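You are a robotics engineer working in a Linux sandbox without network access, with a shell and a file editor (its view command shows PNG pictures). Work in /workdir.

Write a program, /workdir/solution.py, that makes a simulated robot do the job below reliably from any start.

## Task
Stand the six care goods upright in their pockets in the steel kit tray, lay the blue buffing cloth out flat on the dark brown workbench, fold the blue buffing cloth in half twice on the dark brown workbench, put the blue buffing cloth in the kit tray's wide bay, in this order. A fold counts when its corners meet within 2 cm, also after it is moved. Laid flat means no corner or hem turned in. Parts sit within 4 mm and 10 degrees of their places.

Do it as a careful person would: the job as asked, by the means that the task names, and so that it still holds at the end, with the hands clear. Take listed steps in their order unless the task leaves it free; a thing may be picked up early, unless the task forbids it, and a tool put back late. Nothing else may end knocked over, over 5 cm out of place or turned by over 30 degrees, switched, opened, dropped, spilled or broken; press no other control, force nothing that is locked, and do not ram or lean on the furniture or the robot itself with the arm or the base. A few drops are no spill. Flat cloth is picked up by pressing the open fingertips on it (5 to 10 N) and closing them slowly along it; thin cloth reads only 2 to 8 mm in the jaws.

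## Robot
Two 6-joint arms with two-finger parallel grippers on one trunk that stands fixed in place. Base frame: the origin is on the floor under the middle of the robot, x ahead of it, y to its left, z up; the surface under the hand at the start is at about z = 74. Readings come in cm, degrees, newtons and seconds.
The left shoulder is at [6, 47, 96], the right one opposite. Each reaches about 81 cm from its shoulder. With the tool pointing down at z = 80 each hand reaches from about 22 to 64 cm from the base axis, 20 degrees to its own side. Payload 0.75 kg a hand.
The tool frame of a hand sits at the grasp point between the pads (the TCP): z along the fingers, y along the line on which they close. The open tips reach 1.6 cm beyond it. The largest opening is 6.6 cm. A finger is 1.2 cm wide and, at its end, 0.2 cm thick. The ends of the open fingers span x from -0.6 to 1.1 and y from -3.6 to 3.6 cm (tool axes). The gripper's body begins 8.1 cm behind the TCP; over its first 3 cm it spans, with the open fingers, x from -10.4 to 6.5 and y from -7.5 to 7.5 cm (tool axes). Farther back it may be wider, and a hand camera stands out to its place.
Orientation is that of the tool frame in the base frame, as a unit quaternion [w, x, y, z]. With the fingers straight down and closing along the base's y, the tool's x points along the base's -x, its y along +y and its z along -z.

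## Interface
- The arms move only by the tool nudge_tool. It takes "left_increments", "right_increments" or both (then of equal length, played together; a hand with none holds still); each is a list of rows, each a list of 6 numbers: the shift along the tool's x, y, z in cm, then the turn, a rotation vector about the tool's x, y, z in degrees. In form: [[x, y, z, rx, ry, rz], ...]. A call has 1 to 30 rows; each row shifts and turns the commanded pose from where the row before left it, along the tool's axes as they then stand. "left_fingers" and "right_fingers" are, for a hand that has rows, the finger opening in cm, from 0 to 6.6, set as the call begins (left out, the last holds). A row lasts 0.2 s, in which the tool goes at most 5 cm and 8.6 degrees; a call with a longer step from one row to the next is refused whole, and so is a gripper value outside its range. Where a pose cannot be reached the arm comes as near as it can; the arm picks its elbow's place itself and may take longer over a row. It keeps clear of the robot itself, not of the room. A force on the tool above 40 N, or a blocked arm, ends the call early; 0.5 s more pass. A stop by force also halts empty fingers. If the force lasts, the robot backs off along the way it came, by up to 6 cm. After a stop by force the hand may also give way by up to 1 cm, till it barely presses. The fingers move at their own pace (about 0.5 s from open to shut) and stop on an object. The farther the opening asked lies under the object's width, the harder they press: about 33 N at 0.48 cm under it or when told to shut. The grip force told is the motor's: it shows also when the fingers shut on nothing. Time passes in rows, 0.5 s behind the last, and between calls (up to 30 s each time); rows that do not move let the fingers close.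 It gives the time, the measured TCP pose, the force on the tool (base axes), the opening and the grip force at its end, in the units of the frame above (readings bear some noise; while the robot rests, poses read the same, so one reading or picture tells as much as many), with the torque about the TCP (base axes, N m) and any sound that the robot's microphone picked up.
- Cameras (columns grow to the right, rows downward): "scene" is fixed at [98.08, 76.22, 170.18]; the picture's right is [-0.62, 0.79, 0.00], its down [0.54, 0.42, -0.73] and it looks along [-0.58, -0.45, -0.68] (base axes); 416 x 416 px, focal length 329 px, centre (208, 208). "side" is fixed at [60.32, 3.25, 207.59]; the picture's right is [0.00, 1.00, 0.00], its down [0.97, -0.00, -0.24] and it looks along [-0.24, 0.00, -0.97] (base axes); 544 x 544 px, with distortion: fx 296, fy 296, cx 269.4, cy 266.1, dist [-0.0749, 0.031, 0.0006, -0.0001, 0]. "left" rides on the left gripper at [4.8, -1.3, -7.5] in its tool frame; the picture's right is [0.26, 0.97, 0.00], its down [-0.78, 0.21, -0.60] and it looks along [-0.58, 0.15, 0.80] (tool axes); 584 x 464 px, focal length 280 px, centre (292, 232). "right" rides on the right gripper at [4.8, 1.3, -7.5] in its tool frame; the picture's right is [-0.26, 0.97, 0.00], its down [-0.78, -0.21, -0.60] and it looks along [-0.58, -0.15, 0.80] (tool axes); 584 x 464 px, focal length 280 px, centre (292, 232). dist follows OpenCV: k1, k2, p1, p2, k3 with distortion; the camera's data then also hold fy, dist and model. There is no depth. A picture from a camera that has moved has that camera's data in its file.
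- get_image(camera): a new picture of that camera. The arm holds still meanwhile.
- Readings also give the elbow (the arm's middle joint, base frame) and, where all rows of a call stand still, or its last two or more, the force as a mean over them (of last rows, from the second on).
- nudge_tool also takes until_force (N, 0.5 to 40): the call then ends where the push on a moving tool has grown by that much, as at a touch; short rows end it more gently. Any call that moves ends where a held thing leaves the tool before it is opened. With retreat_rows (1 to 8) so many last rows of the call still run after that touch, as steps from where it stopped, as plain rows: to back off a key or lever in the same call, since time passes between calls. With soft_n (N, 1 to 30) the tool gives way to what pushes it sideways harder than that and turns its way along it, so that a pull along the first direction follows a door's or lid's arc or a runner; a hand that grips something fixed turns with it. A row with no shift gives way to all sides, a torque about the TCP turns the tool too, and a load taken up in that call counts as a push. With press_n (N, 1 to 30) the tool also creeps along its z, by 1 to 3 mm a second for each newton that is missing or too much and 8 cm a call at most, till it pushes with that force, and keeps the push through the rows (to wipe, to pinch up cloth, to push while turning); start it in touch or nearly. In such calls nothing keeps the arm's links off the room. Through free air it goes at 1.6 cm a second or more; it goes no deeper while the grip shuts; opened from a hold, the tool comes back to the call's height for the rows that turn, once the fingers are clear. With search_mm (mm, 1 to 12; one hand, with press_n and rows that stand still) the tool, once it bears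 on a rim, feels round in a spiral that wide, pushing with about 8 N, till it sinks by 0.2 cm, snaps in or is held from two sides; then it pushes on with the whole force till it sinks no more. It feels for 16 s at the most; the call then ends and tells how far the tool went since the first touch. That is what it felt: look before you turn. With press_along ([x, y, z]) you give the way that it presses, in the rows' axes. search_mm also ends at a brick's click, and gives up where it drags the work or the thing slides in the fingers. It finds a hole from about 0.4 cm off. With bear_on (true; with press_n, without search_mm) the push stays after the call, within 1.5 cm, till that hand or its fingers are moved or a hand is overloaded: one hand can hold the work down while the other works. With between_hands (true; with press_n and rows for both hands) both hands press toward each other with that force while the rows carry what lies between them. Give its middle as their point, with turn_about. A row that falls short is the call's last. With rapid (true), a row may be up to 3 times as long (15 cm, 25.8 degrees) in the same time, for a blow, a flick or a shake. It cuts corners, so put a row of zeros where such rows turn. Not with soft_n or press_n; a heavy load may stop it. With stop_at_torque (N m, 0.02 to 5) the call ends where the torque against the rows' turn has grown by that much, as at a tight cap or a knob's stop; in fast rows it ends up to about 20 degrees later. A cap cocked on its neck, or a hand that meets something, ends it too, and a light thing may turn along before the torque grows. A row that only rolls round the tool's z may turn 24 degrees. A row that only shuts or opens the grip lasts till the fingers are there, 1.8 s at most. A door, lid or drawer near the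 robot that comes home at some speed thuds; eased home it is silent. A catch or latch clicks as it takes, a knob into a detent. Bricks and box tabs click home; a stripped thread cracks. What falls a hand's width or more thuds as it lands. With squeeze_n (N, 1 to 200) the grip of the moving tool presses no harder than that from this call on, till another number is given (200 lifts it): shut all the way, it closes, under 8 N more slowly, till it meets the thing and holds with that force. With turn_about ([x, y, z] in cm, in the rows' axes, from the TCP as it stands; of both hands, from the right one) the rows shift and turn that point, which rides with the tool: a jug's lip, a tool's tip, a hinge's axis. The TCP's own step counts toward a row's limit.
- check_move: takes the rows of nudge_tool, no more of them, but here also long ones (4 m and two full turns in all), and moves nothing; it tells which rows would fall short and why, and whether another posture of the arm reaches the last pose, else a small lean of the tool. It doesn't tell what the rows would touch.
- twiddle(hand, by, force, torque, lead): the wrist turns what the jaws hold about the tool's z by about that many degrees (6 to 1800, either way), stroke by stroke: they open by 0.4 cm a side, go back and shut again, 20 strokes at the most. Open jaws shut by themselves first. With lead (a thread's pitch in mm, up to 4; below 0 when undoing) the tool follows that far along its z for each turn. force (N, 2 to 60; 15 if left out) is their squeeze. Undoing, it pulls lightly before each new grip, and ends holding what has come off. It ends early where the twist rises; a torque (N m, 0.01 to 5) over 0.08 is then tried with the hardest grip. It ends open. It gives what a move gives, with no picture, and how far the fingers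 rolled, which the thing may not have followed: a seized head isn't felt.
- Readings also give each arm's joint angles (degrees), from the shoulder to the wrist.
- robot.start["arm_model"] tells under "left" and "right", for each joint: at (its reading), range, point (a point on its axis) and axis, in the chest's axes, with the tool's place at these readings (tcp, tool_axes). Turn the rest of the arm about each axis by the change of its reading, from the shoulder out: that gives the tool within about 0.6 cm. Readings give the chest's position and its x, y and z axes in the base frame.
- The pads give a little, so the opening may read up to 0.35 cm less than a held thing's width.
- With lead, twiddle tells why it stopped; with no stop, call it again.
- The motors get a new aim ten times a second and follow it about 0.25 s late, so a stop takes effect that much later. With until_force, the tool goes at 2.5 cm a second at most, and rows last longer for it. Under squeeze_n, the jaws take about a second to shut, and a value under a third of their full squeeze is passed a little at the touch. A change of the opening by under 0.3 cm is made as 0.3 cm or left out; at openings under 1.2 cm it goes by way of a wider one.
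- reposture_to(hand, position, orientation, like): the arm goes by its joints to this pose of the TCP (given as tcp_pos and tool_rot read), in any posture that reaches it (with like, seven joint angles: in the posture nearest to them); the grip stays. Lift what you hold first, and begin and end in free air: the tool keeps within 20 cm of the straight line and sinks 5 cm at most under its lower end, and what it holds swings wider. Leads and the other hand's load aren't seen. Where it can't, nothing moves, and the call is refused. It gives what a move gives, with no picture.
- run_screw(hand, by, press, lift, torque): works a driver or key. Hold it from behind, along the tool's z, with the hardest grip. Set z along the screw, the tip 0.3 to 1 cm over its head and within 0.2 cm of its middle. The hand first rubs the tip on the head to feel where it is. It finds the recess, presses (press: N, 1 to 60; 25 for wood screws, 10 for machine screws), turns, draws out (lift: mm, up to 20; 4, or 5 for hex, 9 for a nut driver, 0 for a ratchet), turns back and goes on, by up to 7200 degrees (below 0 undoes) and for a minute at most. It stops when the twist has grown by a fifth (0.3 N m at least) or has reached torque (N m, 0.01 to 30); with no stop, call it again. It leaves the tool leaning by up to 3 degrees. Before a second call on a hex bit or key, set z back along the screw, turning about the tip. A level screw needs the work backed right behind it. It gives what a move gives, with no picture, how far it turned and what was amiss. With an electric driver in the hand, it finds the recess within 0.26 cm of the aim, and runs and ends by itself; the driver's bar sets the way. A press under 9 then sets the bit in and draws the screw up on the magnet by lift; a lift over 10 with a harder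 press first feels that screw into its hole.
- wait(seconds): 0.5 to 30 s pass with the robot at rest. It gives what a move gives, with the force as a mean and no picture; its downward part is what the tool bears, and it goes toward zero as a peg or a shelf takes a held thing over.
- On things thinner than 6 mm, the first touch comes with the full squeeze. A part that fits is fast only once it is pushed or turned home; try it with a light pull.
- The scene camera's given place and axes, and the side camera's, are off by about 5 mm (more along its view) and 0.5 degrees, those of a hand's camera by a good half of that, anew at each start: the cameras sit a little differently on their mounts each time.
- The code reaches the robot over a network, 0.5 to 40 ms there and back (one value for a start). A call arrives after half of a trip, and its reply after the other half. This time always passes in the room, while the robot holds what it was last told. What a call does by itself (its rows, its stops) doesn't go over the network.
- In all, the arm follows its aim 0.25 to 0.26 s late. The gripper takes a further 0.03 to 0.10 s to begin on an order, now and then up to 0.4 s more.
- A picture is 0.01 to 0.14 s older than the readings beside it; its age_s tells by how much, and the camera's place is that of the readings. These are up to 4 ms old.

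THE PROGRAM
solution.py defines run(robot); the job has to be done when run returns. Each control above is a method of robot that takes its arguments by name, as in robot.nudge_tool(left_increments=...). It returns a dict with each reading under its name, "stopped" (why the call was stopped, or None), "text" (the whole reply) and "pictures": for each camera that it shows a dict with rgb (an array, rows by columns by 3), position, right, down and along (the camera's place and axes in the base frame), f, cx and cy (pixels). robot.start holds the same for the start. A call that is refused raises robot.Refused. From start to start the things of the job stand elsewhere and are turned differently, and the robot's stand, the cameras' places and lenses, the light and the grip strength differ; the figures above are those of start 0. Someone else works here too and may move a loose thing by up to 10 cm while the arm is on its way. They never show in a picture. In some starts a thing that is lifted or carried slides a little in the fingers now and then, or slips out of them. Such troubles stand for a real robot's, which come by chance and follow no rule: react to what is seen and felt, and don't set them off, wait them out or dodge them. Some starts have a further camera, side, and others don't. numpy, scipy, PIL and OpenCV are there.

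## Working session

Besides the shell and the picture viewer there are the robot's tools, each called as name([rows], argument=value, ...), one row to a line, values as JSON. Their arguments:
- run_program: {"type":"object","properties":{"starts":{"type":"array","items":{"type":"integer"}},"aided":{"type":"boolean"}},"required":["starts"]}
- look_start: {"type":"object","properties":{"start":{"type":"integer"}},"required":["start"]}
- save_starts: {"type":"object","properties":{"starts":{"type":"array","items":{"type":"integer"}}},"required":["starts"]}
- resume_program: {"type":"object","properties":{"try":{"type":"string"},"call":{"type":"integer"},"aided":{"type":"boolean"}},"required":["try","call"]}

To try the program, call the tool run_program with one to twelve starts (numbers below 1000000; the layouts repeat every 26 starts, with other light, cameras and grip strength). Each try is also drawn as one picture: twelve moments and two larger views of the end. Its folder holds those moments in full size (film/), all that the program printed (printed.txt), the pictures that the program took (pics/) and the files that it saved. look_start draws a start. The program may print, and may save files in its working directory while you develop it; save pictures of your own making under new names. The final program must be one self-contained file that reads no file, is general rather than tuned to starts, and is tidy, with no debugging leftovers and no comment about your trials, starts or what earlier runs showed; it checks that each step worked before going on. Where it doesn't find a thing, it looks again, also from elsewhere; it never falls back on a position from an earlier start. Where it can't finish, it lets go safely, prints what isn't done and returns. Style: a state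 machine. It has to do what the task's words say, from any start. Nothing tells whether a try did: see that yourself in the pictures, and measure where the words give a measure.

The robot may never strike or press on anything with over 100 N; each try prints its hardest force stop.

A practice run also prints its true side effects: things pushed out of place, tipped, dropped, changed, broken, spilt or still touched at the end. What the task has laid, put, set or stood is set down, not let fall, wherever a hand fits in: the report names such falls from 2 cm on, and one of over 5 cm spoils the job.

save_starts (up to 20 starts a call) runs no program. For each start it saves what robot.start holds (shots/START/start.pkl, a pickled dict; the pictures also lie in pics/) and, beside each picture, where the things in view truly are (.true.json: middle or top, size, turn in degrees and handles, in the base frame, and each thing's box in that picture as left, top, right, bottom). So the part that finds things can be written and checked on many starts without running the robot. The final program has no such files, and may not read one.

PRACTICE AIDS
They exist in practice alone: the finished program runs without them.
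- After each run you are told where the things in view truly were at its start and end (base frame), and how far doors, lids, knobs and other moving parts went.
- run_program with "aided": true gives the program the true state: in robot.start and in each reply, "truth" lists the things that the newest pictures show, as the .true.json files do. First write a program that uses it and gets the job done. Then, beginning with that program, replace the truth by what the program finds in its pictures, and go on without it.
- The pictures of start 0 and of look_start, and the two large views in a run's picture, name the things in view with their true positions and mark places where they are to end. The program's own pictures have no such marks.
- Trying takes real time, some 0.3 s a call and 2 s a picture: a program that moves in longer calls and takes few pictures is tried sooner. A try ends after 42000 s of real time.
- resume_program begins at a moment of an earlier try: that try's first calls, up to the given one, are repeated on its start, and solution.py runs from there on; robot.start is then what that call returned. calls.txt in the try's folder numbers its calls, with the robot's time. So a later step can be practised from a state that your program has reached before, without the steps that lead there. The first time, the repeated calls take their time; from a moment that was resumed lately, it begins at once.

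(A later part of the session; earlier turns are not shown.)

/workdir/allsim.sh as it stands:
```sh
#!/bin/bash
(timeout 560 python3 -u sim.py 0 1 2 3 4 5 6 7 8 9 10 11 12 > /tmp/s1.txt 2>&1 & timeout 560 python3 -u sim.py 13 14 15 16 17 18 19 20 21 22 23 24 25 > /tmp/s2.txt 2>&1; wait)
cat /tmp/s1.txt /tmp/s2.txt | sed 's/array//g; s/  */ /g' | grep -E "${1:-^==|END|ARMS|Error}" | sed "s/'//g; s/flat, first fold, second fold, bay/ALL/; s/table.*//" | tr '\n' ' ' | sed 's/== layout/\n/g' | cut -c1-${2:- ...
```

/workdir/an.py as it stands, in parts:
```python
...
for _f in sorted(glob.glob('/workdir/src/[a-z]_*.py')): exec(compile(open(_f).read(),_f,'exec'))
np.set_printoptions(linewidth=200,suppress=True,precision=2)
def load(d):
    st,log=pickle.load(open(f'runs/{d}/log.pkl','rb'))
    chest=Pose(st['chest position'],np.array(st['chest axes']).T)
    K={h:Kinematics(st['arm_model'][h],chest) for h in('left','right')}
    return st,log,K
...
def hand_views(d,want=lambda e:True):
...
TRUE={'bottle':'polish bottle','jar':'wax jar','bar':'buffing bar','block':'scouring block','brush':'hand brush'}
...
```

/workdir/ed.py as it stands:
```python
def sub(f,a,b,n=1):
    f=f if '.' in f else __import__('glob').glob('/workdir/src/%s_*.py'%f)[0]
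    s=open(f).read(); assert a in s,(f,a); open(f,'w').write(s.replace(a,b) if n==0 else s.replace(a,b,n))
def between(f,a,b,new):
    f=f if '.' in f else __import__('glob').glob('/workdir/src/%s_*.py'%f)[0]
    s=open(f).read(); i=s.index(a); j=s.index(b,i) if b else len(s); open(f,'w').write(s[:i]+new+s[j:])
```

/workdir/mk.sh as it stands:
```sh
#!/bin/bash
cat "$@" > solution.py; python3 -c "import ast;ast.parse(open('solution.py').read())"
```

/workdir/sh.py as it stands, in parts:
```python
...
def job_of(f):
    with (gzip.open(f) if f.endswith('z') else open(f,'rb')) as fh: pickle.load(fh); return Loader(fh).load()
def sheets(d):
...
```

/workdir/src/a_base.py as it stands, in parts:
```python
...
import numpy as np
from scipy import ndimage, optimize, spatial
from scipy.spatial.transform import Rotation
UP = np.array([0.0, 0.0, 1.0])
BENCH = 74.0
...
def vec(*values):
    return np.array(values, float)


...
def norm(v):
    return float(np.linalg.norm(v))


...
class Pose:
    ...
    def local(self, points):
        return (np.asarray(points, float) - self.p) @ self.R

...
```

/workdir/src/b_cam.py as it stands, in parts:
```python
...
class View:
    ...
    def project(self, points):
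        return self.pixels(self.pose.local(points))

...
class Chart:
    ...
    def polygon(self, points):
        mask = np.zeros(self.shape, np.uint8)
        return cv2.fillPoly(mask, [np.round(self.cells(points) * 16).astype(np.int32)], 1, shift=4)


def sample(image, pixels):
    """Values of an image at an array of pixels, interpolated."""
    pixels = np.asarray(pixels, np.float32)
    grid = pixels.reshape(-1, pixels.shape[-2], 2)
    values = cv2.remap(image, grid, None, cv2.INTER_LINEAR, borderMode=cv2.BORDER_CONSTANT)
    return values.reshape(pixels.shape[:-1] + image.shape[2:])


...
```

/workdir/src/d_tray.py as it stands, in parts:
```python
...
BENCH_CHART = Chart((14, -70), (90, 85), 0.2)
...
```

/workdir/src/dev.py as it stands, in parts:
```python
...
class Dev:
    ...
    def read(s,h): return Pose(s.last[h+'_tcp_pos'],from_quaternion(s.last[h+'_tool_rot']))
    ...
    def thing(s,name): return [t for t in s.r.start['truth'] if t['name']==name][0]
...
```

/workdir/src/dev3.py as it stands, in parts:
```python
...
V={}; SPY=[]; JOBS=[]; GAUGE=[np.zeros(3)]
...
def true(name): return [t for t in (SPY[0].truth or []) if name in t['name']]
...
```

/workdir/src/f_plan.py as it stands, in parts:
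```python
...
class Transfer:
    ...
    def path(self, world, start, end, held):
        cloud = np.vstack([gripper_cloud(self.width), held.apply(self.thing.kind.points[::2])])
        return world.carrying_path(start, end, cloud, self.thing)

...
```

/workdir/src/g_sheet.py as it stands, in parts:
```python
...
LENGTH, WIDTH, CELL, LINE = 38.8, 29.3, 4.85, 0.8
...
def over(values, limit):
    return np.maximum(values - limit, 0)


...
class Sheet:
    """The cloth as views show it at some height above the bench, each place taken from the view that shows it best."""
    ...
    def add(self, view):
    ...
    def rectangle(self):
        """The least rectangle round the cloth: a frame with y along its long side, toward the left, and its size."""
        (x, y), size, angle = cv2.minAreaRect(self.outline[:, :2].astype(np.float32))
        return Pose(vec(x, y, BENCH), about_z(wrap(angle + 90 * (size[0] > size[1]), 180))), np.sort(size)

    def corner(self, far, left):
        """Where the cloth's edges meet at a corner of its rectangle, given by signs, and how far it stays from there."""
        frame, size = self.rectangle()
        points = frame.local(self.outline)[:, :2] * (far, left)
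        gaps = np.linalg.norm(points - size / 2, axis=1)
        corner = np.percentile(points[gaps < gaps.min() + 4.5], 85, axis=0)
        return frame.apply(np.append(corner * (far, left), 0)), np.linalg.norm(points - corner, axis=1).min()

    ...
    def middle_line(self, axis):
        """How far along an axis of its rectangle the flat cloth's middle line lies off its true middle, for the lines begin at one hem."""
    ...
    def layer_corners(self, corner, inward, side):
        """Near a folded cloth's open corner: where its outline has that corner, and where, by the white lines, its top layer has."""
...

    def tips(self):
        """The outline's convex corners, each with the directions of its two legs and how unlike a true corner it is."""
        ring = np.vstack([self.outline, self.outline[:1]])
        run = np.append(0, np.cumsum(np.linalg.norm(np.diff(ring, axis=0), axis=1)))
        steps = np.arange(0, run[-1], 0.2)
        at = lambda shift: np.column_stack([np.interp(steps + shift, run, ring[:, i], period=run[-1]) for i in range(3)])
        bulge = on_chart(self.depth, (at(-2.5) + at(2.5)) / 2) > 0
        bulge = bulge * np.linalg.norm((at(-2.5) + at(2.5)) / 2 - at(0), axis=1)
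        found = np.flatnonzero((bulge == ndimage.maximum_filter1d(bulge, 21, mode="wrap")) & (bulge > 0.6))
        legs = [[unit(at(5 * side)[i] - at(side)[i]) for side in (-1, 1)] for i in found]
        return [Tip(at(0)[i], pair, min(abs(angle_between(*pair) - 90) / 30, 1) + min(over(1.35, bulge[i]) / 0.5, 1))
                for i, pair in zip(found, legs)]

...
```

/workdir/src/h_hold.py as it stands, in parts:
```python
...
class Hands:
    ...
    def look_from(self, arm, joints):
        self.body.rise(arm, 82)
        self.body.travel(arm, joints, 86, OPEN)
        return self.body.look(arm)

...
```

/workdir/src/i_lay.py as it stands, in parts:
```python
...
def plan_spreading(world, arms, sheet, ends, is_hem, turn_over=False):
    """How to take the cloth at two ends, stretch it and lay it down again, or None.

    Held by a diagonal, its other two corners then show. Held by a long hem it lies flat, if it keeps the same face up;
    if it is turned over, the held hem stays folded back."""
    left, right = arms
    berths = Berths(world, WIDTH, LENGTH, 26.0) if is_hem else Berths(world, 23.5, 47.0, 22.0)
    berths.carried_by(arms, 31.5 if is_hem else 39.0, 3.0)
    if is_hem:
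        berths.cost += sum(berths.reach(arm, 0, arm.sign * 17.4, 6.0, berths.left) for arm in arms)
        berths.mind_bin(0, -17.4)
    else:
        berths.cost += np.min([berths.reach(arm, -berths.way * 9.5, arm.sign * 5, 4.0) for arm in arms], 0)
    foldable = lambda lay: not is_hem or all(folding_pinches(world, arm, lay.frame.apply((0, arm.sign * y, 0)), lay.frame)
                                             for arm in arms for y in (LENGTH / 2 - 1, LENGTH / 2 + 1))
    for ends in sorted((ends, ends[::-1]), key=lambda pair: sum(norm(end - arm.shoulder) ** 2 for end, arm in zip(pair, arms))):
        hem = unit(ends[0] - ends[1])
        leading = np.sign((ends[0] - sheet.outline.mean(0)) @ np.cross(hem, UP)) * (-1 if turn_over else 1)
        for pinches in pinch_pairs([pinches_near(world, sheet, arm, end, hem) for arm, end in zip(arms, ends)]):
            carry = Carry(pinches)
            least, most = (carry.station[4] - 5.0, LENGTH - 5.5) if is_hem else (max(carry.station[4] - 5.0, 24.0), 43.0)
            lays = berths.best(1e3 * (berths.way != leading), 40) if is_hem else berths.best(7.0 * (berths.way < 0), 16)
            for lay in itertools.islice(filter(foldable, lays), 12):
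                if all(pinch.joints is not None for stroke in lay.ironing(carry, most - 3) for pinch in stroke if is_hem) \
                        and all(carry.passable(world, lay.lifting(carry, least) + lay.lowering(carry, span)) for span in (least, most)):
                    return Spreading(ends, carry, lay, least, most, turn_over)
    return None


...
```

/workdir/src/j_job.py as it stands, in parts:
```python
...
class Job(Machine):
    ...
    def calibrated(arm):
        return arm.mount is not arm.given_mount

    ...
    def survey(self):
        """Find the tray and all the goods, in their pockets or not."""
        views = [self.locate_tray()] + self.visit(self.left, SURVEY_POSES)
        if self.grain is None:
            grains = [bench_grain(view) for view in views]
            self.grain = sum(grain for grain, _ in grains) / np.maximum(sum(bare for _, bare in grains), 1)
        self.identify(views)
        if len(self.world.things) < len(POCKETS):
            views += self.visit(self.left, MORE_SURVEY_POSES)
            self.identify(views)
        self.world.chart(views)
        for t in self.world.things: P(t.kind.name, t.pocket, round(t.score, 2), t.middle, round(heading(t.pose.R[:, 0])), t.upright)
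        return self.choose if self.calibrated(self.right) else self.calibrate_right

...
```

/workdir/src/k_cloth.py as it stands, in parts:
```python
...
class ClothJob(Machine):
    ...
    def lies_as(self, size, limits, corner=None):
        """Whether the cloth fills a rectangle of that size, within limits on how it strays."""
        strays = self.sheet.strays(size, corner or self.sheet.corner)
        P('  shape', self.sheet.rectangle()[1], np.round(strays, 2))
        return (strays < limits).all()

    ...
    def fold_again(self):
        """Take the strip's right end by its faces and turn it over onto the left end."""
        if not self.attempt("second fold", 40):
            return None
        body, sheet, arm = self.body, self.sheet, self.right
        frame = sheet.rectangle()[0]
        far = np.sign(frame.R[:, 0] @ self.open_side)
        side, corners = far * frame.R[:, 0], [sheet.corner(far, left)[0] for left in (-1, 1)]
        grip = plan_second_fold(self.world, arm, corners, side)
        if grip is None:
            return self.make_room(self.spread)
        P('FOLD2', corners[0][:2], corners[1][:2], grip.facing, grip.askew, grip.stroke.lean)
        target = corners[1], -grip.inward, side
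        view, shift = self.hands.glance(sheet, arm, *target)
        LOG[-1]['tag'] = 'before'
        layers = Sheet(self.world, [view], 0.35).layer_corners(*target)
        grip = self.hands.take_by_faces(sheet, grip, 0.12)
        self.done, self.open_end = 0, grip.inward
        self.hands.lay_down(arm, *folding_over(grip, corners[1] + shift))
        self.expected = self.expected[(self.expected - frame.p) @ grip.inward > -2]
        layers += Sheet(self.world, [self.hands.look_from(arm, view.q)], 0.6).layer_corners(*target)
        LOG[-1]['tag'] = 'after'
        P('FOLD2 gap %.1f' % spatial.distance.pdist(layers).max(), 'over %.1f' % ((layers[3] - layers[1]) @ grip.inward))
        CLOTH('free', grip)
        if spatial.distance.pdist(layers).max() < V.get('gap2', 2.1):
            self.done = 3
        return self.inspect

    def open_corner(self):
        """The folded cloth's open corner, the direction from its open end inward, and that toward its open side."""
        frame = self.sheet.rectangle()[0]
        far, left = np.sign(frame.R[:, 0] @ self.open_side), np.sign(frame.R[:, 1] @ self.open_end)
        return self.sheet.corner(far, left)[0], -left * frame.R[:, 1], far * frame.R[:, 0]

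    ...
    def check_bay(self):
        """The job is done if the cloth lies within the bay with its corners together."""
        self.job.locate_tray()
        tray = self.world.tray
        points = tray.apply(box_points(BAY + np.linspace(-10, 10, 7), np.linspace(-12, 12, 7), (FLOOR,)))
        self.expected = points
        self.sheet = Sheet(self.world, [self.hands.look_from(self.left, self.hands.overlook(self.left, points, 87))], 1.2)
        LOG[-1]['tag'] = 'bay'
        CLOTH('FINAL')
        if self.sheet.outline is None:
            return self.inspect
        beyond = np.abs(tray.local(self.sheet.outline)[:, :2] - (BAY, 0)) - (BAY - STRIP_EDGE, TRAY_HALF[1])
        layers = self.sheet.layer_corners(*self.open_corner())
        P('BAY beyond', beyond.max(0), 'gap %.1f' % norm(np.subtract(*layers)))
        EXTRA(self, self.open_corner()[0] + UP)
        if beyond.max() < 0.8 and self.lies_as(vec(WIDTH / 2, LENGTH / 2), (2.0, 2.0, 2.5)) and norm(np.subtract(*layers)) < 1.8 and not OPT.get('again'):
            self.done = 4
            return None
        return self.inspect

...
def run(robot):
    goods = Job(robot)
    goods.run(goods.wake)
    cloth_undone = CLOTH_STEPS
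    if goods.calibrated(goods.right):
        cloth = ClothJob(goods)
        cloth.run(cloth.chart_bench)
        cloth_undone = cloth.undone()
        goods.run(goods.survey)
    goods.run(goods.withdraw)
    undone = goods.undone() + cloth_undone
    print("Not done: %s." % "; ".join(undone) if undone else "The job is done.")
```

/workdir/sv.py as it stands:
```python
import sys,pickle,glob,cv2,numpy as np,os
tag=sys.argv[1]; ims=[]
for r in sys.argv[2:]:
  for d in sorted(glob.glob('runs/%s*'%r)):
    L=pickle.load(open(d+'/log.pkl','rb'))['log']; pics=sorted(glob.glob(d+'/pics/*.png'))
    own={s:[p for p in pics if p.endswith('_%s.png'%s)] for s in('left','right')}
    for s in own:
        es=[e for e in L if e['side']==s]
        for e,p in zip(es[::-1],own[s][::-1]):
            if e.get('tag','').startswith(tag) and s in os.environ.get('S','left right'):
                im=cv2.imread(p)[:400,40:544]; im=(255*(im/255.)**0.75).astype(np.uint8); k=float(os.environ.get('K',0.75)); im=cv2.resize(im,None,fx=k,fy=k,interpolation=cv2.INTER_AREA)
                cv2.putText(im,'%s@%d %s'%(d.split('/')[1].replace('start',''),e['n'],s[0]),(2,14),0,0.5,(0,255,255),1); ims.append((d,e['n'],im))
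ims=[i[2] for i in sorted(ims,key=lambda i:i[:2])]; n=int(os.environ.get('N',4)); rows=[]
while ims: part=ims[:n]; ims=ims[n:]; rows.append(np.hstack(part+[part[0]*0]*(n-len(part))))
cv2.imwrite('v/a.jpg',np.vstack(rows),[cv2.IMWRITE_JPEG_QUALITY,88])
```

```bash
cd /workdir && cat > /tmp/e1.py <<'EOF'
import sys; sys.path.insert(0,'/workdir')
from ed import *
sub('j',"t.upright)\n        return self.choose if","t.upright)  #D\n        return self.choose if")
sub('a',"ndimage, optimize, spatial","ndimage, spatial")
sub('i','''folded back."""
    left, right = arms
''','''folded back."""
''')
sub('k',"body, sheet, arm = self.body, self.sheet, self.right","sheet, arm = self.sheet, self.right")
EOF
python3 /tmp/e1.py; grep -n -A8 "def polygon" src/b_cam.py
cat > t_p.py <<'EOF'
exec(open('sh.py').read())
PH=[]
def P(*a):
    if 'phase' in a[0]: PH.append(a[0][8:])
for d in sorted(glob.glob('runs/179_*')+glob.glob('runs/18[01]_*')):
    d=d[5:]; out=[]
    for s in sheets(d):
        if s.true and s.true[0]>0.93 if s.true and s.true[0]<=1 else s.true and s.true[0]>93:
            f=s.rectangle()[0]; c=f.local(s.true[2])[:,:2]; want=-np.sign(c[1,0]*c[1,1]); PH.clear()
            got=np.sign(s.middle_line(0)*s.middle_line(1)); out.append('%d:%s%s'%(s.n,'/'.join(PH),'' if got==want else ' WRONG'))
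    print(d,out)
EOF
time python3 t_p.py 2>&1 | tail -20
```

```text
145:    def polygon(self, points):
146-        mask = np.zeros(self.shape, np.uint8)
147-        return cv2.fillPoly(mask, [np.round(self.cells(points) * 16).astype(np.int32)], 1, shift=4)
148-
149-
150-def sample(image, pixels):
151-    """Values of an image at an array of pixels, interpolated."""
152-    pixels = np.asarray(pixels, np.float32)
153-    grid = pixels.reshape(-1, pixels.shape[-2], 2)
real	1m46.009s
user	0m48.737s
sys	0m28.285s
```

```bash
cd /workdir && python3 - <<'EOF'
from ed import *
between('b','\n    def polygon(self','\n\ndef sample','')
EOF
sed -n 135,150p src/b_cam.py; free -g; nproc; grep -a "TRUE decide" runs/181_start70/out.txt | cut -c1-120 | tail -5
```

```text
    def points(self, z):
        return self.frame.apply(np.dstack([self.xy, np.full(self.shape, z)]))

    def cells(self, points):
        return (np.asarray(points, float)[..., :2] - self.low) / self.cell

    def places(self, cells):
        return self.low + np.asarray(cells, float) * self.cell


def sample(image, pixels):
    """Values of an image at an array of pixels, interpolated."""
    pixels = np.asarray(pixels, np.float32)
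    grid = pixels.reshape(-1, pixels.shape[-2], 2)
    values = cv2.remap(image, grid, None, cv2.INTER_LINEAR, borderMode=cv2.BORDER_CONSTANT)
               total        used        free      shared  buff/cache   available
Mem:               3           0           3           0           0           3
Swap:              0           0           0
2
[637 1126s] TRUE decide open 0.89 top 76.3 [[28.4, -19.3, 0.1], [53.7, -17.0, 0.9], [56.7, 19.4, 0.2], [31.4, 13.5, 0.1]
[675 1190s] TRUE decide open 0.92 top 76.0 [[25.9, -20.9, 0.1], [51.4, -18.4, 1.0], [49.3, 16.1, 0.2], [28.9, 14.6, 0.1]
[712 1256s] TRUE decide open 0.86 top 76.2 [[28.7, -17.7, 0.2], [54.2, -18.6, 1.1], [56.1, 18.1, 0.1], [35.3, 14.0, 0.1]
[736 1299s] TRUE decide open 0.77 top 76.6 [[34.1, -20.5, 0.1], [50.4, -19.7, 1.1], [55.7, 14.5, 0.1], [34.9, 12.5, 0.1]
[755 1338s] TRUE decide open 0.39 top 77.7 [[39.0, -1.8, 0.1], [46.1, -14.8, 1.6], [59.1, 18.4, 0.4], [51.5, 5.9, 0.2]] 
```

```bash
cd /workdir && python3 - <<'EOF'
from ed import *
between('sh.py','def sheets(d):','def mosaic','''def world_of(d): return job_of(sorted(glob.glob('runs/%s/ck_*.pkz'%d),key=os.path.getmtime)[-1]).world
def sheets(d,want=lambda n,true:True):
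    world=world_of(d); true=None; ns=[e['n'] for e in pickle.load(open(f'runs/{d}/log.pkl','rb'))['log']]
    for l in open('runs/%s/out.txt'%d,errors='ignore'):
        m=re.match(r'\\[(\\d+) .*TRUE decide open (\\S+) top (\\S+) (\\[\\[.*\\]\\])',l)
        if m: true=(float(m[2]),float(m[3]),np.array(eval(m[4]))+BENCH*UP)
        m=re.match(r'\\[(\\d+) .* views (\\d+)',l)
        if m and want(int(m[1]),true):
            s=Sheet(world); s.n=int(m[1]); s.true=true; s.run=d; own=[n for n in ns if n<=s.n][-int(m[2]):]; s.views=hand_views(d,lambda e:e['n'] in own)[1]
            for v in s.views: s.add(v)
            yield s
''')
EOF
cat > t_p.py <<'EOF'
exec(open('sh.py').read())
PH=[]
def P(*a):
    if 'phase' in a[0]: PH.append(a[0][8:])
for d in sorted(glob.glob('runs/179_*')+glob.glob('runs/18[01]_*')):
    d=d[5:]; out=[]
    for s in itertools.islice(sheets(d,lambda n,t:t and t[0]>0.97),5):
        f=s.rectangle()[0]; c=f.local(s.true[2])[:,:2]; want=-np.sign(c[1,0]*c[1,1]); PH.clear()
        got=np.sign(s.middle_line(0)*s.middle_line(1)); out.append('%d:%s%s'%(s.n,'/'.join(PH),'' if got==want else ' WRONG'))
    print(d,out,flush=True)
EOF
time python3 t_p.py 2>&1 | tail -20
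```

```text
179_start38 ['217:-0.30/-0.10', '288:-0.18/-0.17', '584:-0.15/-0.21', '689:-0.15/-0.32', '724:-0.20/-0.31']
179_start44 ['284:0.23/0.24', '309:0.04/0.18', '390:-0.13/0.25', '417:-0.16/0.30', '500:0.30/0.37']
179_start46 ['227:0.36/0.15', '594:-0.03/-0.23', '641:-0.15/-0.33']
179_start49 ['192:0.17/-0.24', '205:0.24/-0.33', '218:0.20/-0.27', '231:0.26/-0.33', '244:0.28/-0.31']
180_start28 ['544:0.12/-0.24', '838:-0.03/-0.16', '1202:0.10/-0.13']
180_start30 ['892:-0.31/0.03', '1032:0.20/0.13', '1052:0.20/-0.14 WRONG']
180_start32 ['1284:-0.14/-0.28 WRONG']
180_start39 ['1114:-0.16/-0.27']
181_start55 ['229:0.24/-0.12', '333:0.11/-0.34', '444:0.11/-0.29', '656:0.13/-0.23']
181_start60 ['735:0.37/-0.21']
181_start64 ['329:0.13/0.21', '429:0.22/0.30']
181_start70 ['419:0.39/-0.16 WRONG', '487:0.22/0.01']
real	0m15.259s
user	0m14.960s
sys	0m0.636s
```

```bash
cd /workdir && python3 - <<'EOF'
from ed import *
between('g','    def middle_line','    def across_weave','''    def middle_line(self, axis):
        """How far along an axis of its rectangle the flat cloth's middle line lies off its true middle: away from the one hem that is white."""
        (frame, size), whiteness = self.rectangle(), []
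        for side in (-1, 1):
            steps = side * (size[axis] / 2 + np.arange(-2.6, 0.6, 0.1))
            cells = BENCH_CHART.cells(frame.p + steps[:, None, None] * frame.R[:, axis] + np.arange(-11, 12, 0.5)[:, None] * frame.R[:, 1 - axis])
            cloth, pale = sample(self.likeness, cells), sample(self.pale, cells)
            whiteness.append(np.median((cloth ** 2 * (pale - pale.min(0))).sum(0)))
        P('  phase %.1f,%.1f' % tuple(whiteness))
        return LINE / 2 * (1 if whiteness[0] > whiteness[1] else -1)

''')
EOF
sed -i 's/t\[0\]>0.97),5)/t[0]>0.95),6)/' t_p.py; time python3 t_p.py 2>&1 | tail -20
```

```text
179_start38 ['217:0.9,3.1/0.9,3.4', '288:1.2,2.9/0.9,4.1', '361:1.1,2.7/0.8,4.1', '584:1.3,2.8/0.8,4.0', '657:1.3,3.1/0.8,4.1', '689:1.0,2.9/0.9,3.7']
179_start44 ['207:1.2,3.8/3.1,1.0', '284:3.4,1.4/4.0,1.0', '309:2.7,1.3/3.0,1.1', '390:1.2,3.6/3.1,1.1', '417:1.0,3.6/3.1,1.0', '500:3.9,2.6/3.8,1.0']
179_start46 ['158:2.3,1.0/2.8,1.2', '227:2.9,1.2/2.6,1.4', '569:0.9,2.6/0.9,2.7', '594:1.0,2.8/1.0,2.5', '617:0.9,2.7/1.1,2.8', '641:1.0,2.5/1.0,2.8']
179_start49 ['192:2.2,1.2/0.8,2.6', '205:3.2,1.3/0.7,3.3', '218:2.7,1.2/0.7,2.9', '231:3.5,1.1/0.7,3.4', '244:3.4,1.1/0.7,2.6', '737:2.6,1.0/2.2,1.1']
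180_start28 ['427:1.8,1.2/1.0,3.1', '463:3.4,1.2/1.0,3.9', '478:3.6,1.3/1.0,3.7', '544:3.1,1.2/1.0,3.2', '645:1.1,3.2/1.1,3.3', '838:1.2,3.3/1.0,2.9']
180_start30 ['892:0.8,2.6/2.3,1.0', '1032:2.5,1.0/2.7,1.1', '1052:2.4,1.3/2.4,1.1', '1204:0.8,2.6/2.0,1.1']
180_start32 ['1084:1.0,2.8/1.5,3.0', '1163:1.0,3.0/1.3,2.6', '1284:2.4,1.1/0.8,3.0', '1354:2.7,1.2/1.2,2.3']
180_start39 ['1114:1.1,3.5/1.0,4.2']
181_start55 ['229:3.9,1.3/0.8,3.9', '333:3.1,1.6/0.8,4.0', '444:3.4,1.5/0.8,4.0', '656:3.4,1.6/0.9,3.5']
181_start60 ['652:3.8,1.5/1.1,4.1', '735:3.7,1.1/1.0,4.0']
181_start64 ['221:2.9,1.4/3.0,1.3', '329:3.1,1.5/2.9,1.3', '429:3.5,1.4/3.4,1.4']
181_start70 ['376:3.3,1.1/3.1,1.0', '419:3.6,1.3/1.9,0.9', '487:3.4,1.3/3.0,0.9']
real	0m20.895s
user	0m20.845s
sys	0m0.694s
```

```bash
cd /workdir && grep -a -E "FOLD2 gap|TRUE free|BAY|TRUE FINAL|TRUE shut|opening|TRUE down" runs/17[5-9]_*/out.txt runs/18*/out.txt | sed 's/runs.//; s/.out.txt//; s/  */ /g' | cut -c1-170; N=5 K=0.6 python3 sv.py after 179_
```

```text
176_start19:[239 447s] K 1 0.0 20 opening 0.25 grip 6.2
176_start19:[265 490s] K 0 0.0 20 opening 0.0 grip 25.7
176_start19:[291 539s] K 2 0.0 0 opening 0.03 grip 0.0
177_start19:[241 449s] K 1 0.36 20 opening 0.34 grip 0.2
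177_start19:[266 492s] K 0 0.36 20 opening 0.37 grip 0.1
177_start19:[294 543s] K 2 0.45 20 opening 0.43 grip 0.0
179_start44:[770 1410s] TRUE shut 0.21 in [-0.6 -0. 38.8 38.4] side [6.7 7.2 7.8 6.5] z [0.3 1.5 0.1 0.8] top 76.4 max 39.4
179_start44:[775 1424s] FOLD2 gap 2.1 over -0.1
179_start44:[776 1424s] TRUE free in [39.3 40. 39.4 39. ] side [6.4 6.9 7.9 6.7] z [1.4 0.9 0.1 0.7] top 76.8 max 2.0
179_start44:[801 1463s] TRUE shut 0.39 in [ 0.8 -0.3 0. 0.5] side [4.6 4.8 5.7 4.5] z [3.5 2.9 2. 2.3] top 77.5 max 2.0
179_start44:[804 1473s] opening 0.38
179_start44:[809 1481s] TRUE down x [5.8 6.2 7.2 6.2] y [10.4 11. 10.4 10.3] z [0.9 0.5 0.1 0.3] top 76.4 max 1.6
179_start44:[823 1500s] TRUE FINAL x [3.8 4. 5.1 4.1] y [11.2 11.8 11.2 10.8] z [0.7 0.2 0.1 0.1] top 76.3 max 1.4
179_start44:[823 1500s] BAY beyond [-0.25 -0.54] gap 1.3
179_start49:[296 581s] TRUE shut 0.25 in [39.2 39. -0.2 -0.5] side [6.9 7.1 7.2 6.7] z [0.1 0.2 0.6 0.1] top 76.2 max 39.7
179_start49:[301 594s] FOLD2 gap 1.3 over 0.7
179_start49:[302 594s] TRUE free in [39.6 39.6 39.4 39.3] side [7. 7.3 7.3 6.7] z [0.1 0.3 0.4 1.5] top 75.8 max 1.4
179_start49:[325 632s] TRUE shut 0.38 in [-0.2 -0.4 -0. 0.8] side [4.8 5.3 5.1 4.9] z [1.8 1.9 2.7 3.4] top 77.4 max 1.9
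179_start49:[328 642s] opening 0.38
179_start49:[333 651s] TRUE down x [6.5 6.6 6.4 6.2] y [ 9.9 10.2 10.1 9.8] z [0.1 0.3 0.4 1. ] top 76.2 max 1.0
179_start49:[345 669s] TRUE FINAL x [6.5 6.6 6.4 6.1] y [ 9.8 10.1 10.1 9.7] z [0.1 0.2 0.4 1. ] top 76.2 max 1.0
179_start49:[345 669s] BAY beyond [-0.13 -0.84] gap 0.6
```

View /workdir/v/a.jpg

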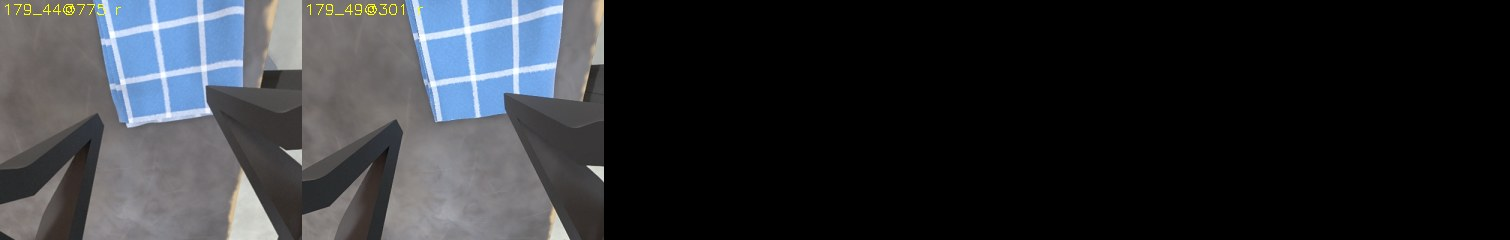

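```bash
cd /workdir && python3 - <<'EOF'
from ed import *
sub('g','''    def tips(self):''','''    def flap_at(self, corner, inward, side):
        """Whether white shows within the top layer's corner cell, as it does where that corner is folded over."""
        steps = np.arange(1.1, 3.7, 0.1)
        pale = sample(self.pale, BENCH_CHART.cells(corner + steps[:, None, None] * inward - steps[:, None] * side))
        P('  flap %.2f' % (ndimage.uniform_filter(pale, 5).max() - np.median(pale)))
        return ndimage.uniform_filter(pale, 5).max() - np.median(pale) > 0.2

    def tips(self):''')
sub('k','''        layers = Sheet(self.world, [view], 0.35).layer_corners(*target)
''','''        before = Sheet(self.world, [view], 0.35)
        layers = before.layer_corners(*target)
        if norm(np.subtract(*layers)) > 1.8 or before.flap_at(layers[-1], *target[1:]):
            self.done = 0
            return self.spread
''')
sub('k','''        layers += Sheet(self.world, [self.hands.look_from(arm, view.q)], 0.6).layer_corners(*target)
''','''        after = Sheet(self.world, [self.hands.look_from(arm, view.q)], 0.6)
        layers += after.layer_corners(*target)
''')
sub('k',"< V.get('gap2', 2.1):","< V.get('gap2', 2.1) and not after.flap_at(layers[-1], *target[1:]):")
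sub('k','''        if beyond.max() < 0.8 and self.lies_as(vec(WIDTH / 2, LENGTH / 2), (2.0, 2.0, 2.5)) and norm(np.subtract(*layers)) < 1.8 and not OPT.get('again'):
''','''        neat = norm(np.subtract(*layers)) < 1.8 and not self.sheet.flap_at(layers[-1], *self.open_corner()[1:])
        if beyond.max() < 0.8 and self.lies_as(vec(WIDTH / 2, LENGTH / 2), (2.0, 2.0, 2.5)) and neat and not OPT.get('again'):
''')
sub('k',"    if goods.calibrated(goods.right):\n","    if goods.calibrated(goods.right) and all(thing.pocket is not None for thing in goods.world.things):\n")
EOF
cat > t_p.py <<'EOF'
exec(open('sh.py').read())
def P(*a): print(*a)
for d in ('179_start44','179_start49'):
    f=sorted(glob.glob('runs/%s/ck_*.pkz'%d),key=lambda f:int(f.split('_')[-1][:-4]))
    for g in f:
        h=pickle.load(gzip.open(g))
        if h['state']=='fold_again':
            j=job_of(g); s=j.sheet; frame=s.rectangle()[0]; far=np.sign(frame.R[:,0]@j.open_side); side=far*frame.R[:,0]; c=s.corner(far,1)[0]; t=(c,-frame.R[:,1],side)
            for v in hand_views(d,lambda e:e.get('tag') in('before','after') and h['n']<e['n']<h['n']+50)[1]:
                b=Sheet(j.world,[v],0.35 if v.e['tag']=='before' else 0.6); l=b.layer_corners(*t); b.flap_at(l[-1],*t[1:])
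EOF
python3 t_p.py; python3 strip.py /tmp/final.py; echo "goods=1,gate=0,again=1,real=4000" > opts.txt; ./mk.sh src/[a-k]_*.py src/dev3.py; time (W=1 ./allsim.sh 2>&1 | tail -30 | cut -c1-150)
```

```text
  layers [0.5 0.1] [ 0.02 -0.36]
  flap 0.18
  layers [-0.4  0.1] [0.17 1.7 ]
  flap 0.03
  layers [0.  0.4] [-0.09  0.01]
  flap 0.02
  layers [-0.5  0.4] [-0.79  1.12]
  flap 0.01
3414 lines; longest 158 ; over 140: 19
AttributeError: Chart object has no attribute polygon AttributeError: Chart object has no attribute polygon 
real	0m0.504s
user	0m0.846s
sys	0m0.091s
```

```bash
cd /workdir && python3 - <<'EOF'
from ed import *
sub('g',"steps = np.arange(1.1, 3.7, 0.1)","steps = np.arange(1.1, 3.3, 0.1)")
sub('an.py',"np.set_printoptions","Chart.polygon=lambda self,points:cv2.fillPoly(np.zeros(self.shape,np.uint8),[np.round(self.cells(points)*16).astype(np.int32)],1,shift=4)\nnp.set_printoptions")
sub('t_p.py',"b.flap_at(l[-1],*t[1:])","b.flap_at(l[-1],*t[1:]); g=np.arange(-2,9,0.04); ims.append(sample(v.rgb,v.project(l[-1]+b.height*UP+g[:,None,None]*t[1]-g[:,None]*t[2])))")
sub('t_p.py',"for d in","ims=[]\nfor d in")
EOF
echo "save('a.jpg',grid(ims,4))" >> t_p.py; python3 t_p.py;  time (W=1 ./allsim.sh 2>&1 | tail -30 | cut -c1-1500)
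```

```text
  layers [0.5 0.1] [ 0.02 -0.36]
  flap 0.18
  layers [-0.4  0.1] [0.17 1.7 ]
  flap 0.02
  layers [0.  0.4] [-0.09  0.01]
  flap 0.01
  layers [-0.5  0.4] [-0.79  1.12]
  flap 0.01
AttributeError: Chart object has no attribute polygon AttributeError: Chart object has no attribute polygon 
real	0m0.487s
user	0m0.862s
sys	0m0.070s
```

View /workdir/v/a.jpg

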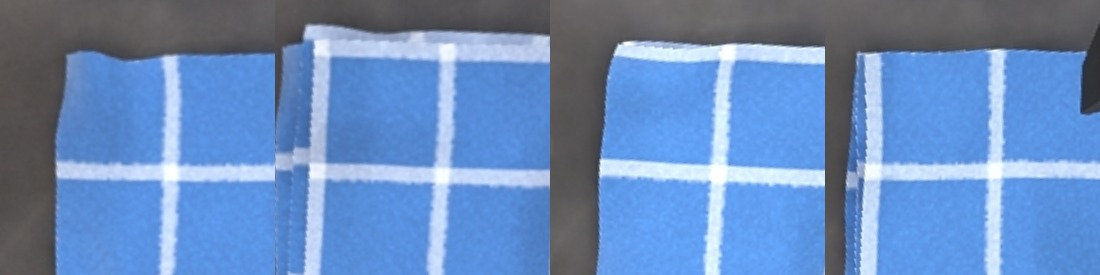

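```bash
cd /workdir && python3 - <<'EOF'
from ed import *
sub('g',"np.median(pale) > 0.2\n","np.median(pale) > 0.35\n")
EOF
head -12 sim.py | cut -c1-160; cat allsim.sh
```

```text
# offline run of the cloth states: exact arms, drawn pictures, scripted cloth
import sys,os,json,glob,traceback,types
args=sys.argv[1:]; os.makedirs('/tmp/sim%d'%os.getpid(),exist_ok=True); os.chdir('/tmp/sim%d'%os.getpid())
for _f in sorted(glob.glob('/workdir/src/[a-z]_*.py'))+['/workdir/src/dev3.py']: exec(compile(open(_f).read(),_f,'exec'))
class Fake: start={}; Refused=KeyError
Spy(Fake()); KEEP.clear(); VERBOSE='-v' in args; LINES=[]
def P(*a):
    t=' '.join(map(str,a))
    if VERBOSE or t.startswith(('FOLD','STOW','DRAG',' plan','PULL','TROUBLE','  why','END','BAY')): print(t[:230])
SHOW=lambda j:None; EXTRA=lambda *a:None
def truth(n):
    th={}
#!/bin/bash
(timeout 560 python3 -u sim.py 0 1 2 3 4 5 6 7 8 9 10 11 12 > /tmp/s1.txt 2>&1 & timeout 560 python3 -u sim.py 13 14 15 16 17 18 19 20 21 22 23 24 25 > /tmp/s2.txt 2>&1; wait)
cat /tmp/s1.txt /tmp/s2.txt | sed 's/array//g; s/  */ /g' | grep -E "${1:-^==|END|ARMS|Error}" | sed "s/'//g; s/flat, first fold, second fold, bay/ALL/; s/table.*//" | tr '\n' ' ' | sed 's/== layout/\n/g' | cut -c1-${2:-170}
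```

```bash
cd /workdir && python3 - <<'EOF'
from ed import *
sub('sim.py',"class Fake:","Chart.polygon=lambda self,points:cv2.fillPoly(np.zeros(self.shape,np.uint8),[np.round(self.cells(points)*16).astype(np.int32)],1,shift=4)\nclass Fake:")
EOF
time (W=1 ./allsim.sh 2>&1 | tail -30 | cut -c1-1500); ./mk.sh src/[a-k]_*.py src/dev3.py; cat opts.txt
```

```text
 0 tray [37.7 28.3] -89  END 4 {spread: 4, pull: 1, first fold: 1, second fold: 1, stow: 1} calls 199 sim 386 cpu 12 
 1 tray [37.1 32. ] -91  END 4 {spread: 4, pull: 1, first fold: 1, second fold: 1, stow: 1} calls 204 sim 391 cpu 14 
 2 tray [40. 24.1] -180  END 4 {spread: 4, pull: 1, first fold: 1, second fold: 1, stow: 1} calls 197 sim 371 cpu 12 
 3 tray [41.6 50.3] 177  END 4 {spread: 4, pull: 1, first fold: 1, second fold: 1, stow: 1} calls 202 sim 399 cpu 13 
 4 tray [36.5 26.9] 171  END 4 {spread: 4, pull: 1, first fold: 1, second fold: 1, stow: 1} calls 206 sim 400 cpu 14 
 5 tray [43.8 53. ] -93  END 4 {spread: 4, pull: 1, first fold: 1, second fold: 1, stow: 1} calls 203 sim 409 cpu 12 
 6 tray [32.5 26. ] -88  END 4 {spread: 4, pull: 1, first fold: 1, second fold: 1, stow: 1} calls 203 sim 389 cpu 17 
 7 tray [35. 27.9] -92  END 4 {spread: 4, pull: 1, first fold: 1, second fold: 1, stow: 1} calls 202 sim 394 cpu 15 
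 8 tray [37.6 47.5] -89  END 4 {spread: 4, pull: 1, first fold: 1, second fold: 1, stow: 1} calls 203 sim 404 cpu 12 
 9 tray [37.7 30.6] -90  END 4 {spread: 4, pull: 1, first fold: 1, second fold: 1, stow: 1} calls 203 sim 397 cpu 11 
 10 tray [33.7 24.3] -86  END 4 {spread: 4, pull: 1, first fold: 1, second fold: 1, stow: 1} calls 201 sim 375 cpu 16 
 11 tray [35.2 26.6] 89  END 4 {spread: 5, pull: 2, first fold: 1, second fold: 1, stow: 1} calls 225 sim 439 cpu 15 
 12 tray [42.7 53.8] 178  END 4 {spread: 4, pull: 1, first fold: 1, second fold: 1, stow: 1} calls 204 sim 402 cpu 12 
 13 tray [32.7 28.5] -92  END 4 {spread: 4, pull: 1, first fold: 1, second fold: 1, stow: 1} calls 199 sim 383 cpu 12 
 14 tray [35.7 24.8] 74  END 4 {spread: 4, pull: 1, first fold: 1, second fold: 1, stow: 1} calls 195 sim 369 cpu 15 
 15 tray [37.5 45.7] -100  END 4 {spread: 4, pull: 1, first fold: 1, second fold: 1, stow: 1} calls 202 sim 405 cpu 13 
 16 tray [34.8 27.7] -94  END 4 {spread: 4, pull: 1, first fold: 1, second fold: 1, stow: 1} calls 195 sim 366 cpu 12 
 17 tray [36.3 13.6] 91  END 0 {spread: 6, pull: 3} calls 130 sim 253 cpu 30 
 18 tray [40.3 40.8] -86  END 4 {spread: 4, pull: 1, first fold: 1, second fold: 1, stow: 1} calls 204 sim 395 cpu 13 
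 19 tray [40.2 51.8] -93  END 4 {spread: 4, pull: 1, first fold: 1, second fold: 1, stow: 1} calls 202 sim 401 cpu 12 
 20 tray [38. 33.4] -90  END 4 {spread: 4, pull: 1, first fold: 1, second fold: 1, stow: 1} calls 206 sim 395 cpu 12 
 21 tray [37.5 46.2] -92  END 4 {spread: 4, pull: 1, first fold: 1, second fold: 1, stow: 1} calls 205 sim 408 cpu 12 
 22 tray [32.8 28.1] -94  END 4 {spread: 4, pull: 1, first fold: 1, second fold: 1, stow: 1} calls 201 sim 384 cpu 11 
 23 tray [39.5 43.4] -89  END 4 {spread: 4, pull: 1, first fold: 1, second fold: 1, stow: 1} calls 198 sim 388 cpu 11 
 24 tray [32.7 21.2] 94  END 4 {spread: 4, pull: 1, first fold: 1, second fold: 1, stow: 1} calls 201 sim 371 cpu 12 
 25 tray [34.7 22.7] 7  END 4 {spread: 4, pull: 1, first fold: 1, second fold: 1, stow: 1} calls 201 sim 382 cpu 12 
goods=1,gate=0,again=1,real=4000
real	2m56.889s
user	5m48.924s
sys	0m1.277s
```

run_program(starts=[96,89,102,92], aided=true)

```text
start 96: the program ran to its end; ended at 2151 s after 1336 calls; force stops 0; side effects: none; picture: runs/182_start96/film.png
truly, at the start (base frame, cm): steel kit tray middle [40.3, 40.8, 75.4], turned -86.0 degrees; polish bottle middle [59.4, 44.7, 78.4], turned -26.0 degrees; wax jar middle [68.7, 23.3, 76.0], turned -82.0 degrees; buffing bar middle [68.2, 62.6, 77.1], turned 155.0 degrees; buffing bar middle [65.2, 57.6, 77.1], turned -5.0 degrees; scouring block middle [72.7, 46.2, 76.3], turned -35.0 degrees; hand brush middle [61.1, 25.0, 76.5], turned 36.0 degrees; blue buffing cloth middle [38.7, 10.0, 76.5], its own corners [[40.6, 3.9, 74.1], [50.3, 5.0, 74.1], [42.8, 3.8, 78.4], [26.4, 16.6, 74.2]], 18% lying open; dark brown workbench top [60.0, -10.5, 74.0], turned -90.0 degrees; kit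 tray's wide bay top [40.5, 37.3, 74.4], turned -86.0 degrees
truly, at the end (base frame, cm): steel kit tray middle [39.9, 41.0, 75.4], turned -85.0 degrees; polish bottle middle [29.6, 49.7, 78.8], turned -2.0 degrees; wax jar middle [35.0, 50.3, 76.4], turned -46.0 degrees; buffing bar middle [40.2, 52.6, 77.5], turned -175.0 degrees; buffing bar middle [38.9, 43.9, 75.5], turned -83.0 degrees; scouring block middle [44.6, 50.9, 76.7], turned -85.0 degrees; hand brush middle [48.7, 51.3, 76.9], turned 94.0 degrees; blue buffing cloth middle [36.3, -3.4, 74.3], its own corners [[49.9, -23.6, 74.1], [28.5, -16.0, 75.8], [29.5, 14.9, 74.3], [49.7, 15.9, 74.7]], 82% lying open; dark brown workbench top [60.0, -10.5, 74.0], turned -90.0 degrees; kit tray's wide bay top [40.2, 37.5, 74.4], turned -85.0 degrees
truly, parts that move: spray bottle trigger turns from 0 (shut) to 20 (open) degrees: -0 at the start, -0 to -0 on the way, -0 at the end

start 89: the program ran to its end; ended at 1902 s after 1201 calls; force stops 0; side effects: none; picture: runs/182_start89/film.png
truly, at the start (base frame, cm): steel kit tray middle [35.2, 26.6, 75.4], turned 89.0 degrees; polish bottle middle [55.7, 31.2, 78.4], turned -7.0 degrees; wax jar middle [73.6, 27.3, 76.0], turned 126.0 degrees; buffing bar middle [56.3, 37.1, 77.1], turned -38.0 degrees; buffing bar middle [56.0, -4.4, 77.1], turned 176.0 degrees; scouring block middle [71.3, 12.1, 76.3], turned -107.0 degrees; hand brush middle [48.9, -3.8, 76.5], turned 165.0 degrees; blue buffing cloth middle [33.3, -7.9, 76.3], its own corners [[33.4, -14.1, 74.1], [41.2, -18.3, 74.3], [36.6, -11.7, 79.5], [24.8, 1.3, 74.1]], 20% lying open; dark brown workbench top [55.0, -35.5, 74.0], turned -90.0 degrees;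 kit tray's wide bay top [35.3, 30.1, 74.4], turned 89.0 degrees; washer middle [65.8, -39.7, 76.0], turned -90.0 degrees
truly, at the end (base frame, cm): steel kit tray middle [35.1, 26.5, 75.4], turned 89.0 degrees; polish bottle middle [44.5, 16.6, 78.8], turned 5.0 degrees; wax jar middle [39.0, 16.7, 76.4], turned 70.0 degrees; buffing bar middle [33.8, 18.8, 77.5], turned -1.0 degrees; buffing bar middle [33.6, 15.0, 77.5], turned 179.0 degrees; scouring block middle [29.3, 16.9, 76.7], turned -91.0 degrees; hand brush middle [25.1, 17.2, 76.9], turned -91.0 degrees; blue buffing cloth middle [41.0, -7.4, 74.3], its own corners [[55.4, 12.1, 75.3], [27.4, 10.6, 74.7], [26.4, -27.4, 74.2], [52.4, -22.5, 74.1]], 93% lying open; dark brown workbench top [55.0, -35.5, 74.0], turned -90.0 degrees; kit tray's wide bay top [35.2, 30.0, 74.4], turned 89.0 degrees

start 102: the program ran to its end; ended at 2126 s after 1296 calls; force stops 0; side effects: none; picture: runs/182_start102/film.png
truly, at the start (base frame, cm): steel kit tray middle [32.7, 21.2, 75.4], turned 94.0 degrees; polish bottle middle [65.9, 4.4, 78.4], turned 145.0 degrees; wax jar middle [55.1, 22.5, 76.0], turned 0.0 degrees; buffing bar middle [65.5, 19.4, 77.1], turned -86.0 degrees; buffing bar middle [50.4, 12.0, 77.1], turned 24.0 degrees; scouring block middle [62.0, -16.1, 76.3], turned 90.0 degrees; hand brush middle [52.9, -13.1, 76.5], turned -100.0 degrees; blue buffing cloth middle [40.1, -21.0, 76.4], its own corners [[41.5, -27.6, 74.2], [52.3, -26.6, 74.1], [43.6, -25.3, 79.9], [31.8, -11.6, 74.1]], 20% lying open; dark brown workbench top [50.0, -40.5, 74.0], turned -90.0 degrees; kit tray's wide bay top [32.4, 24.6, 74.4], turned 94.0 degrees; washer middle [60.8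, -44.7, 76.0], turned -90.0 degrees; sleeve nut middle [62.8, -42.5, 76.3], turned 36.0 degrees; sleeve nut middle [64.6, -41.7, 76.4], turned -83.0 degrees; washer middle [63.0, -46.3, 76.8], turned -90.0 degrees; sleeve nut middle [66.8, -40.6, 76.3], turned -16.0 degrees; wide washer middle [65.7, -43.0, 76.0], turned 131.0 degrees
truly, at the end (base frame, cm): steel kit tray middle [33.2, 21.6, 75.4], turned 95.0 degrees; polish bottle middle [43.6, 13.0, 78.8], turned 156.0 degrees; wax jar middle [38.1, 12.4, 76.4], turned 16.0 degrees; buffing bar middle [32.6, 13.7, 77.5], turned -85.0 degrees; buffing bar middle [32.9, 9.9, 77.5], turned 5.0 degrees; scouring block middle [28.7, 11.5, 76.7], turned -84.0 degrees; hand brush middle [24.3, 11.2, 76.9], turned -85.0 degrees; blue buffing cloth middle [38.7, -30.0, 74.4], its own corners [[34.9, -49.9, 75.5], [32.8, -48.9, 74.1], [30.5, -11.0, 74.9], [31.7, -10.9, 74.8]], 50% lying open; dark brown workbench top [50.0, -40.5, 74.0], turned -90.0 degrees; kit tray's wide bay top [32.9, 25.0, 74.4], turned 95.0 degrees; polishing cloth middle [49.3, -78.2, 74.1], its own corners [[40.4, -71.0, 74.2], [42.1, -86.6, 74.1], [57.8, -85.2, 74.1], [56.1, -69.6, 74.1]], 100% lying open

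start 92: the program ran to its end; ended at 2381 s after 1336 calls; force stops 0; side effects: none; picture: runs/182_start92/film.png
truly, at the start (base frame, cm): steel kit tray middle [35.7, 24.8, 75.4], turned 74.0 degrees; polish bottle middle [58.4, 37.4, 78.4], turned -120.0 degrees; wax jar middle [60.3, -10.3, 76.0], turned 78.0 degrees; buffing bar middle [57.3, 20.0, 77.1], turned 53.0 degrees; buffing bar middle [56.9, 8.4, 77.1], turned -100.0 degrees; scouring block middle [64.3, 27.8, 76.3], turned -43.0 degrees; hand brush middle [63.9, 16.5, 76.5], turned -39.0 degrees; blue buffing cloth middle [39.0, -15.8, 76.4], its own corners [[42.4, -21.7, 74.2], [51.3, -17.1, 74.1], [42.2, -21.2, 78.5], [27.3, -14.0, 74.1]], 20% lying open; dark brown workbench top [55.0, -35.5, 74.0], turned -90.0 degrees; kit tray's wide bay top [36.7, 28.2, 74.4], turned 74.0 degrees; washer middle [65.8, -39.7, 76.0], turned -90.0 degrees; sleeve nut middle [69.6, -36.7, 76.4], turned -83.0 degrees; washer middle [68.0, -41.3, 76.8], turned -90.0 degrees; wide washer middle [67.2, -44.5, 76.6], turned -88.0 degrees; wide washer middle [70.7, -38.0, 76.0], turned 131.0 degrees; sleeve nut middle [70.7, -39.5, 76.5], turned 86.0 degrees
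truly, at the end (base frame, cm): steel kit tray middle [35.6, 23.9, 75.4], turned 75.0 degrees; polish bottle middle [42.3, 12.4, 78.8], turned -119.0 degrees; wax jar middle [37.2, 13.5, 76.4], turned 127.0 degrees; buffing bar middle [32.4, 16.9, 77.5], turned 75.0 degrees; buffing bar middle [31.5, 13.2, 77.5], turned -15.0 degrees; scouring block middle [27.8, 16.0, 76.7], turned -105.0 degrees; hand brush middle [23.9, 17.1, 76.9], turned -105.0 degrees; blue buffing cloth middle [36.3, 26.0, 74.8], its own corners [[44.3, 17.7, 74.7], [44.3, 17.3, 75.2], [44.6, 17.3, 75.4], [43.2, 18.5, 76.2]], 26% lying open; dark brown workbench top [55.0, -35.5, 74.0], turned -90.0 degrees; kit tray's wide bay top [36.5, 27.3, 74.4], turned 75.0 degrees; polishing cloth middle [54.3, -73.2, 74.1], its own corners [[45.4, -66.0, 74.2], [47.1, -81.6, 74.1], [62.8, -80.2, 74.1], [61.1, -64.6, 74.1]], 100% lying open
```

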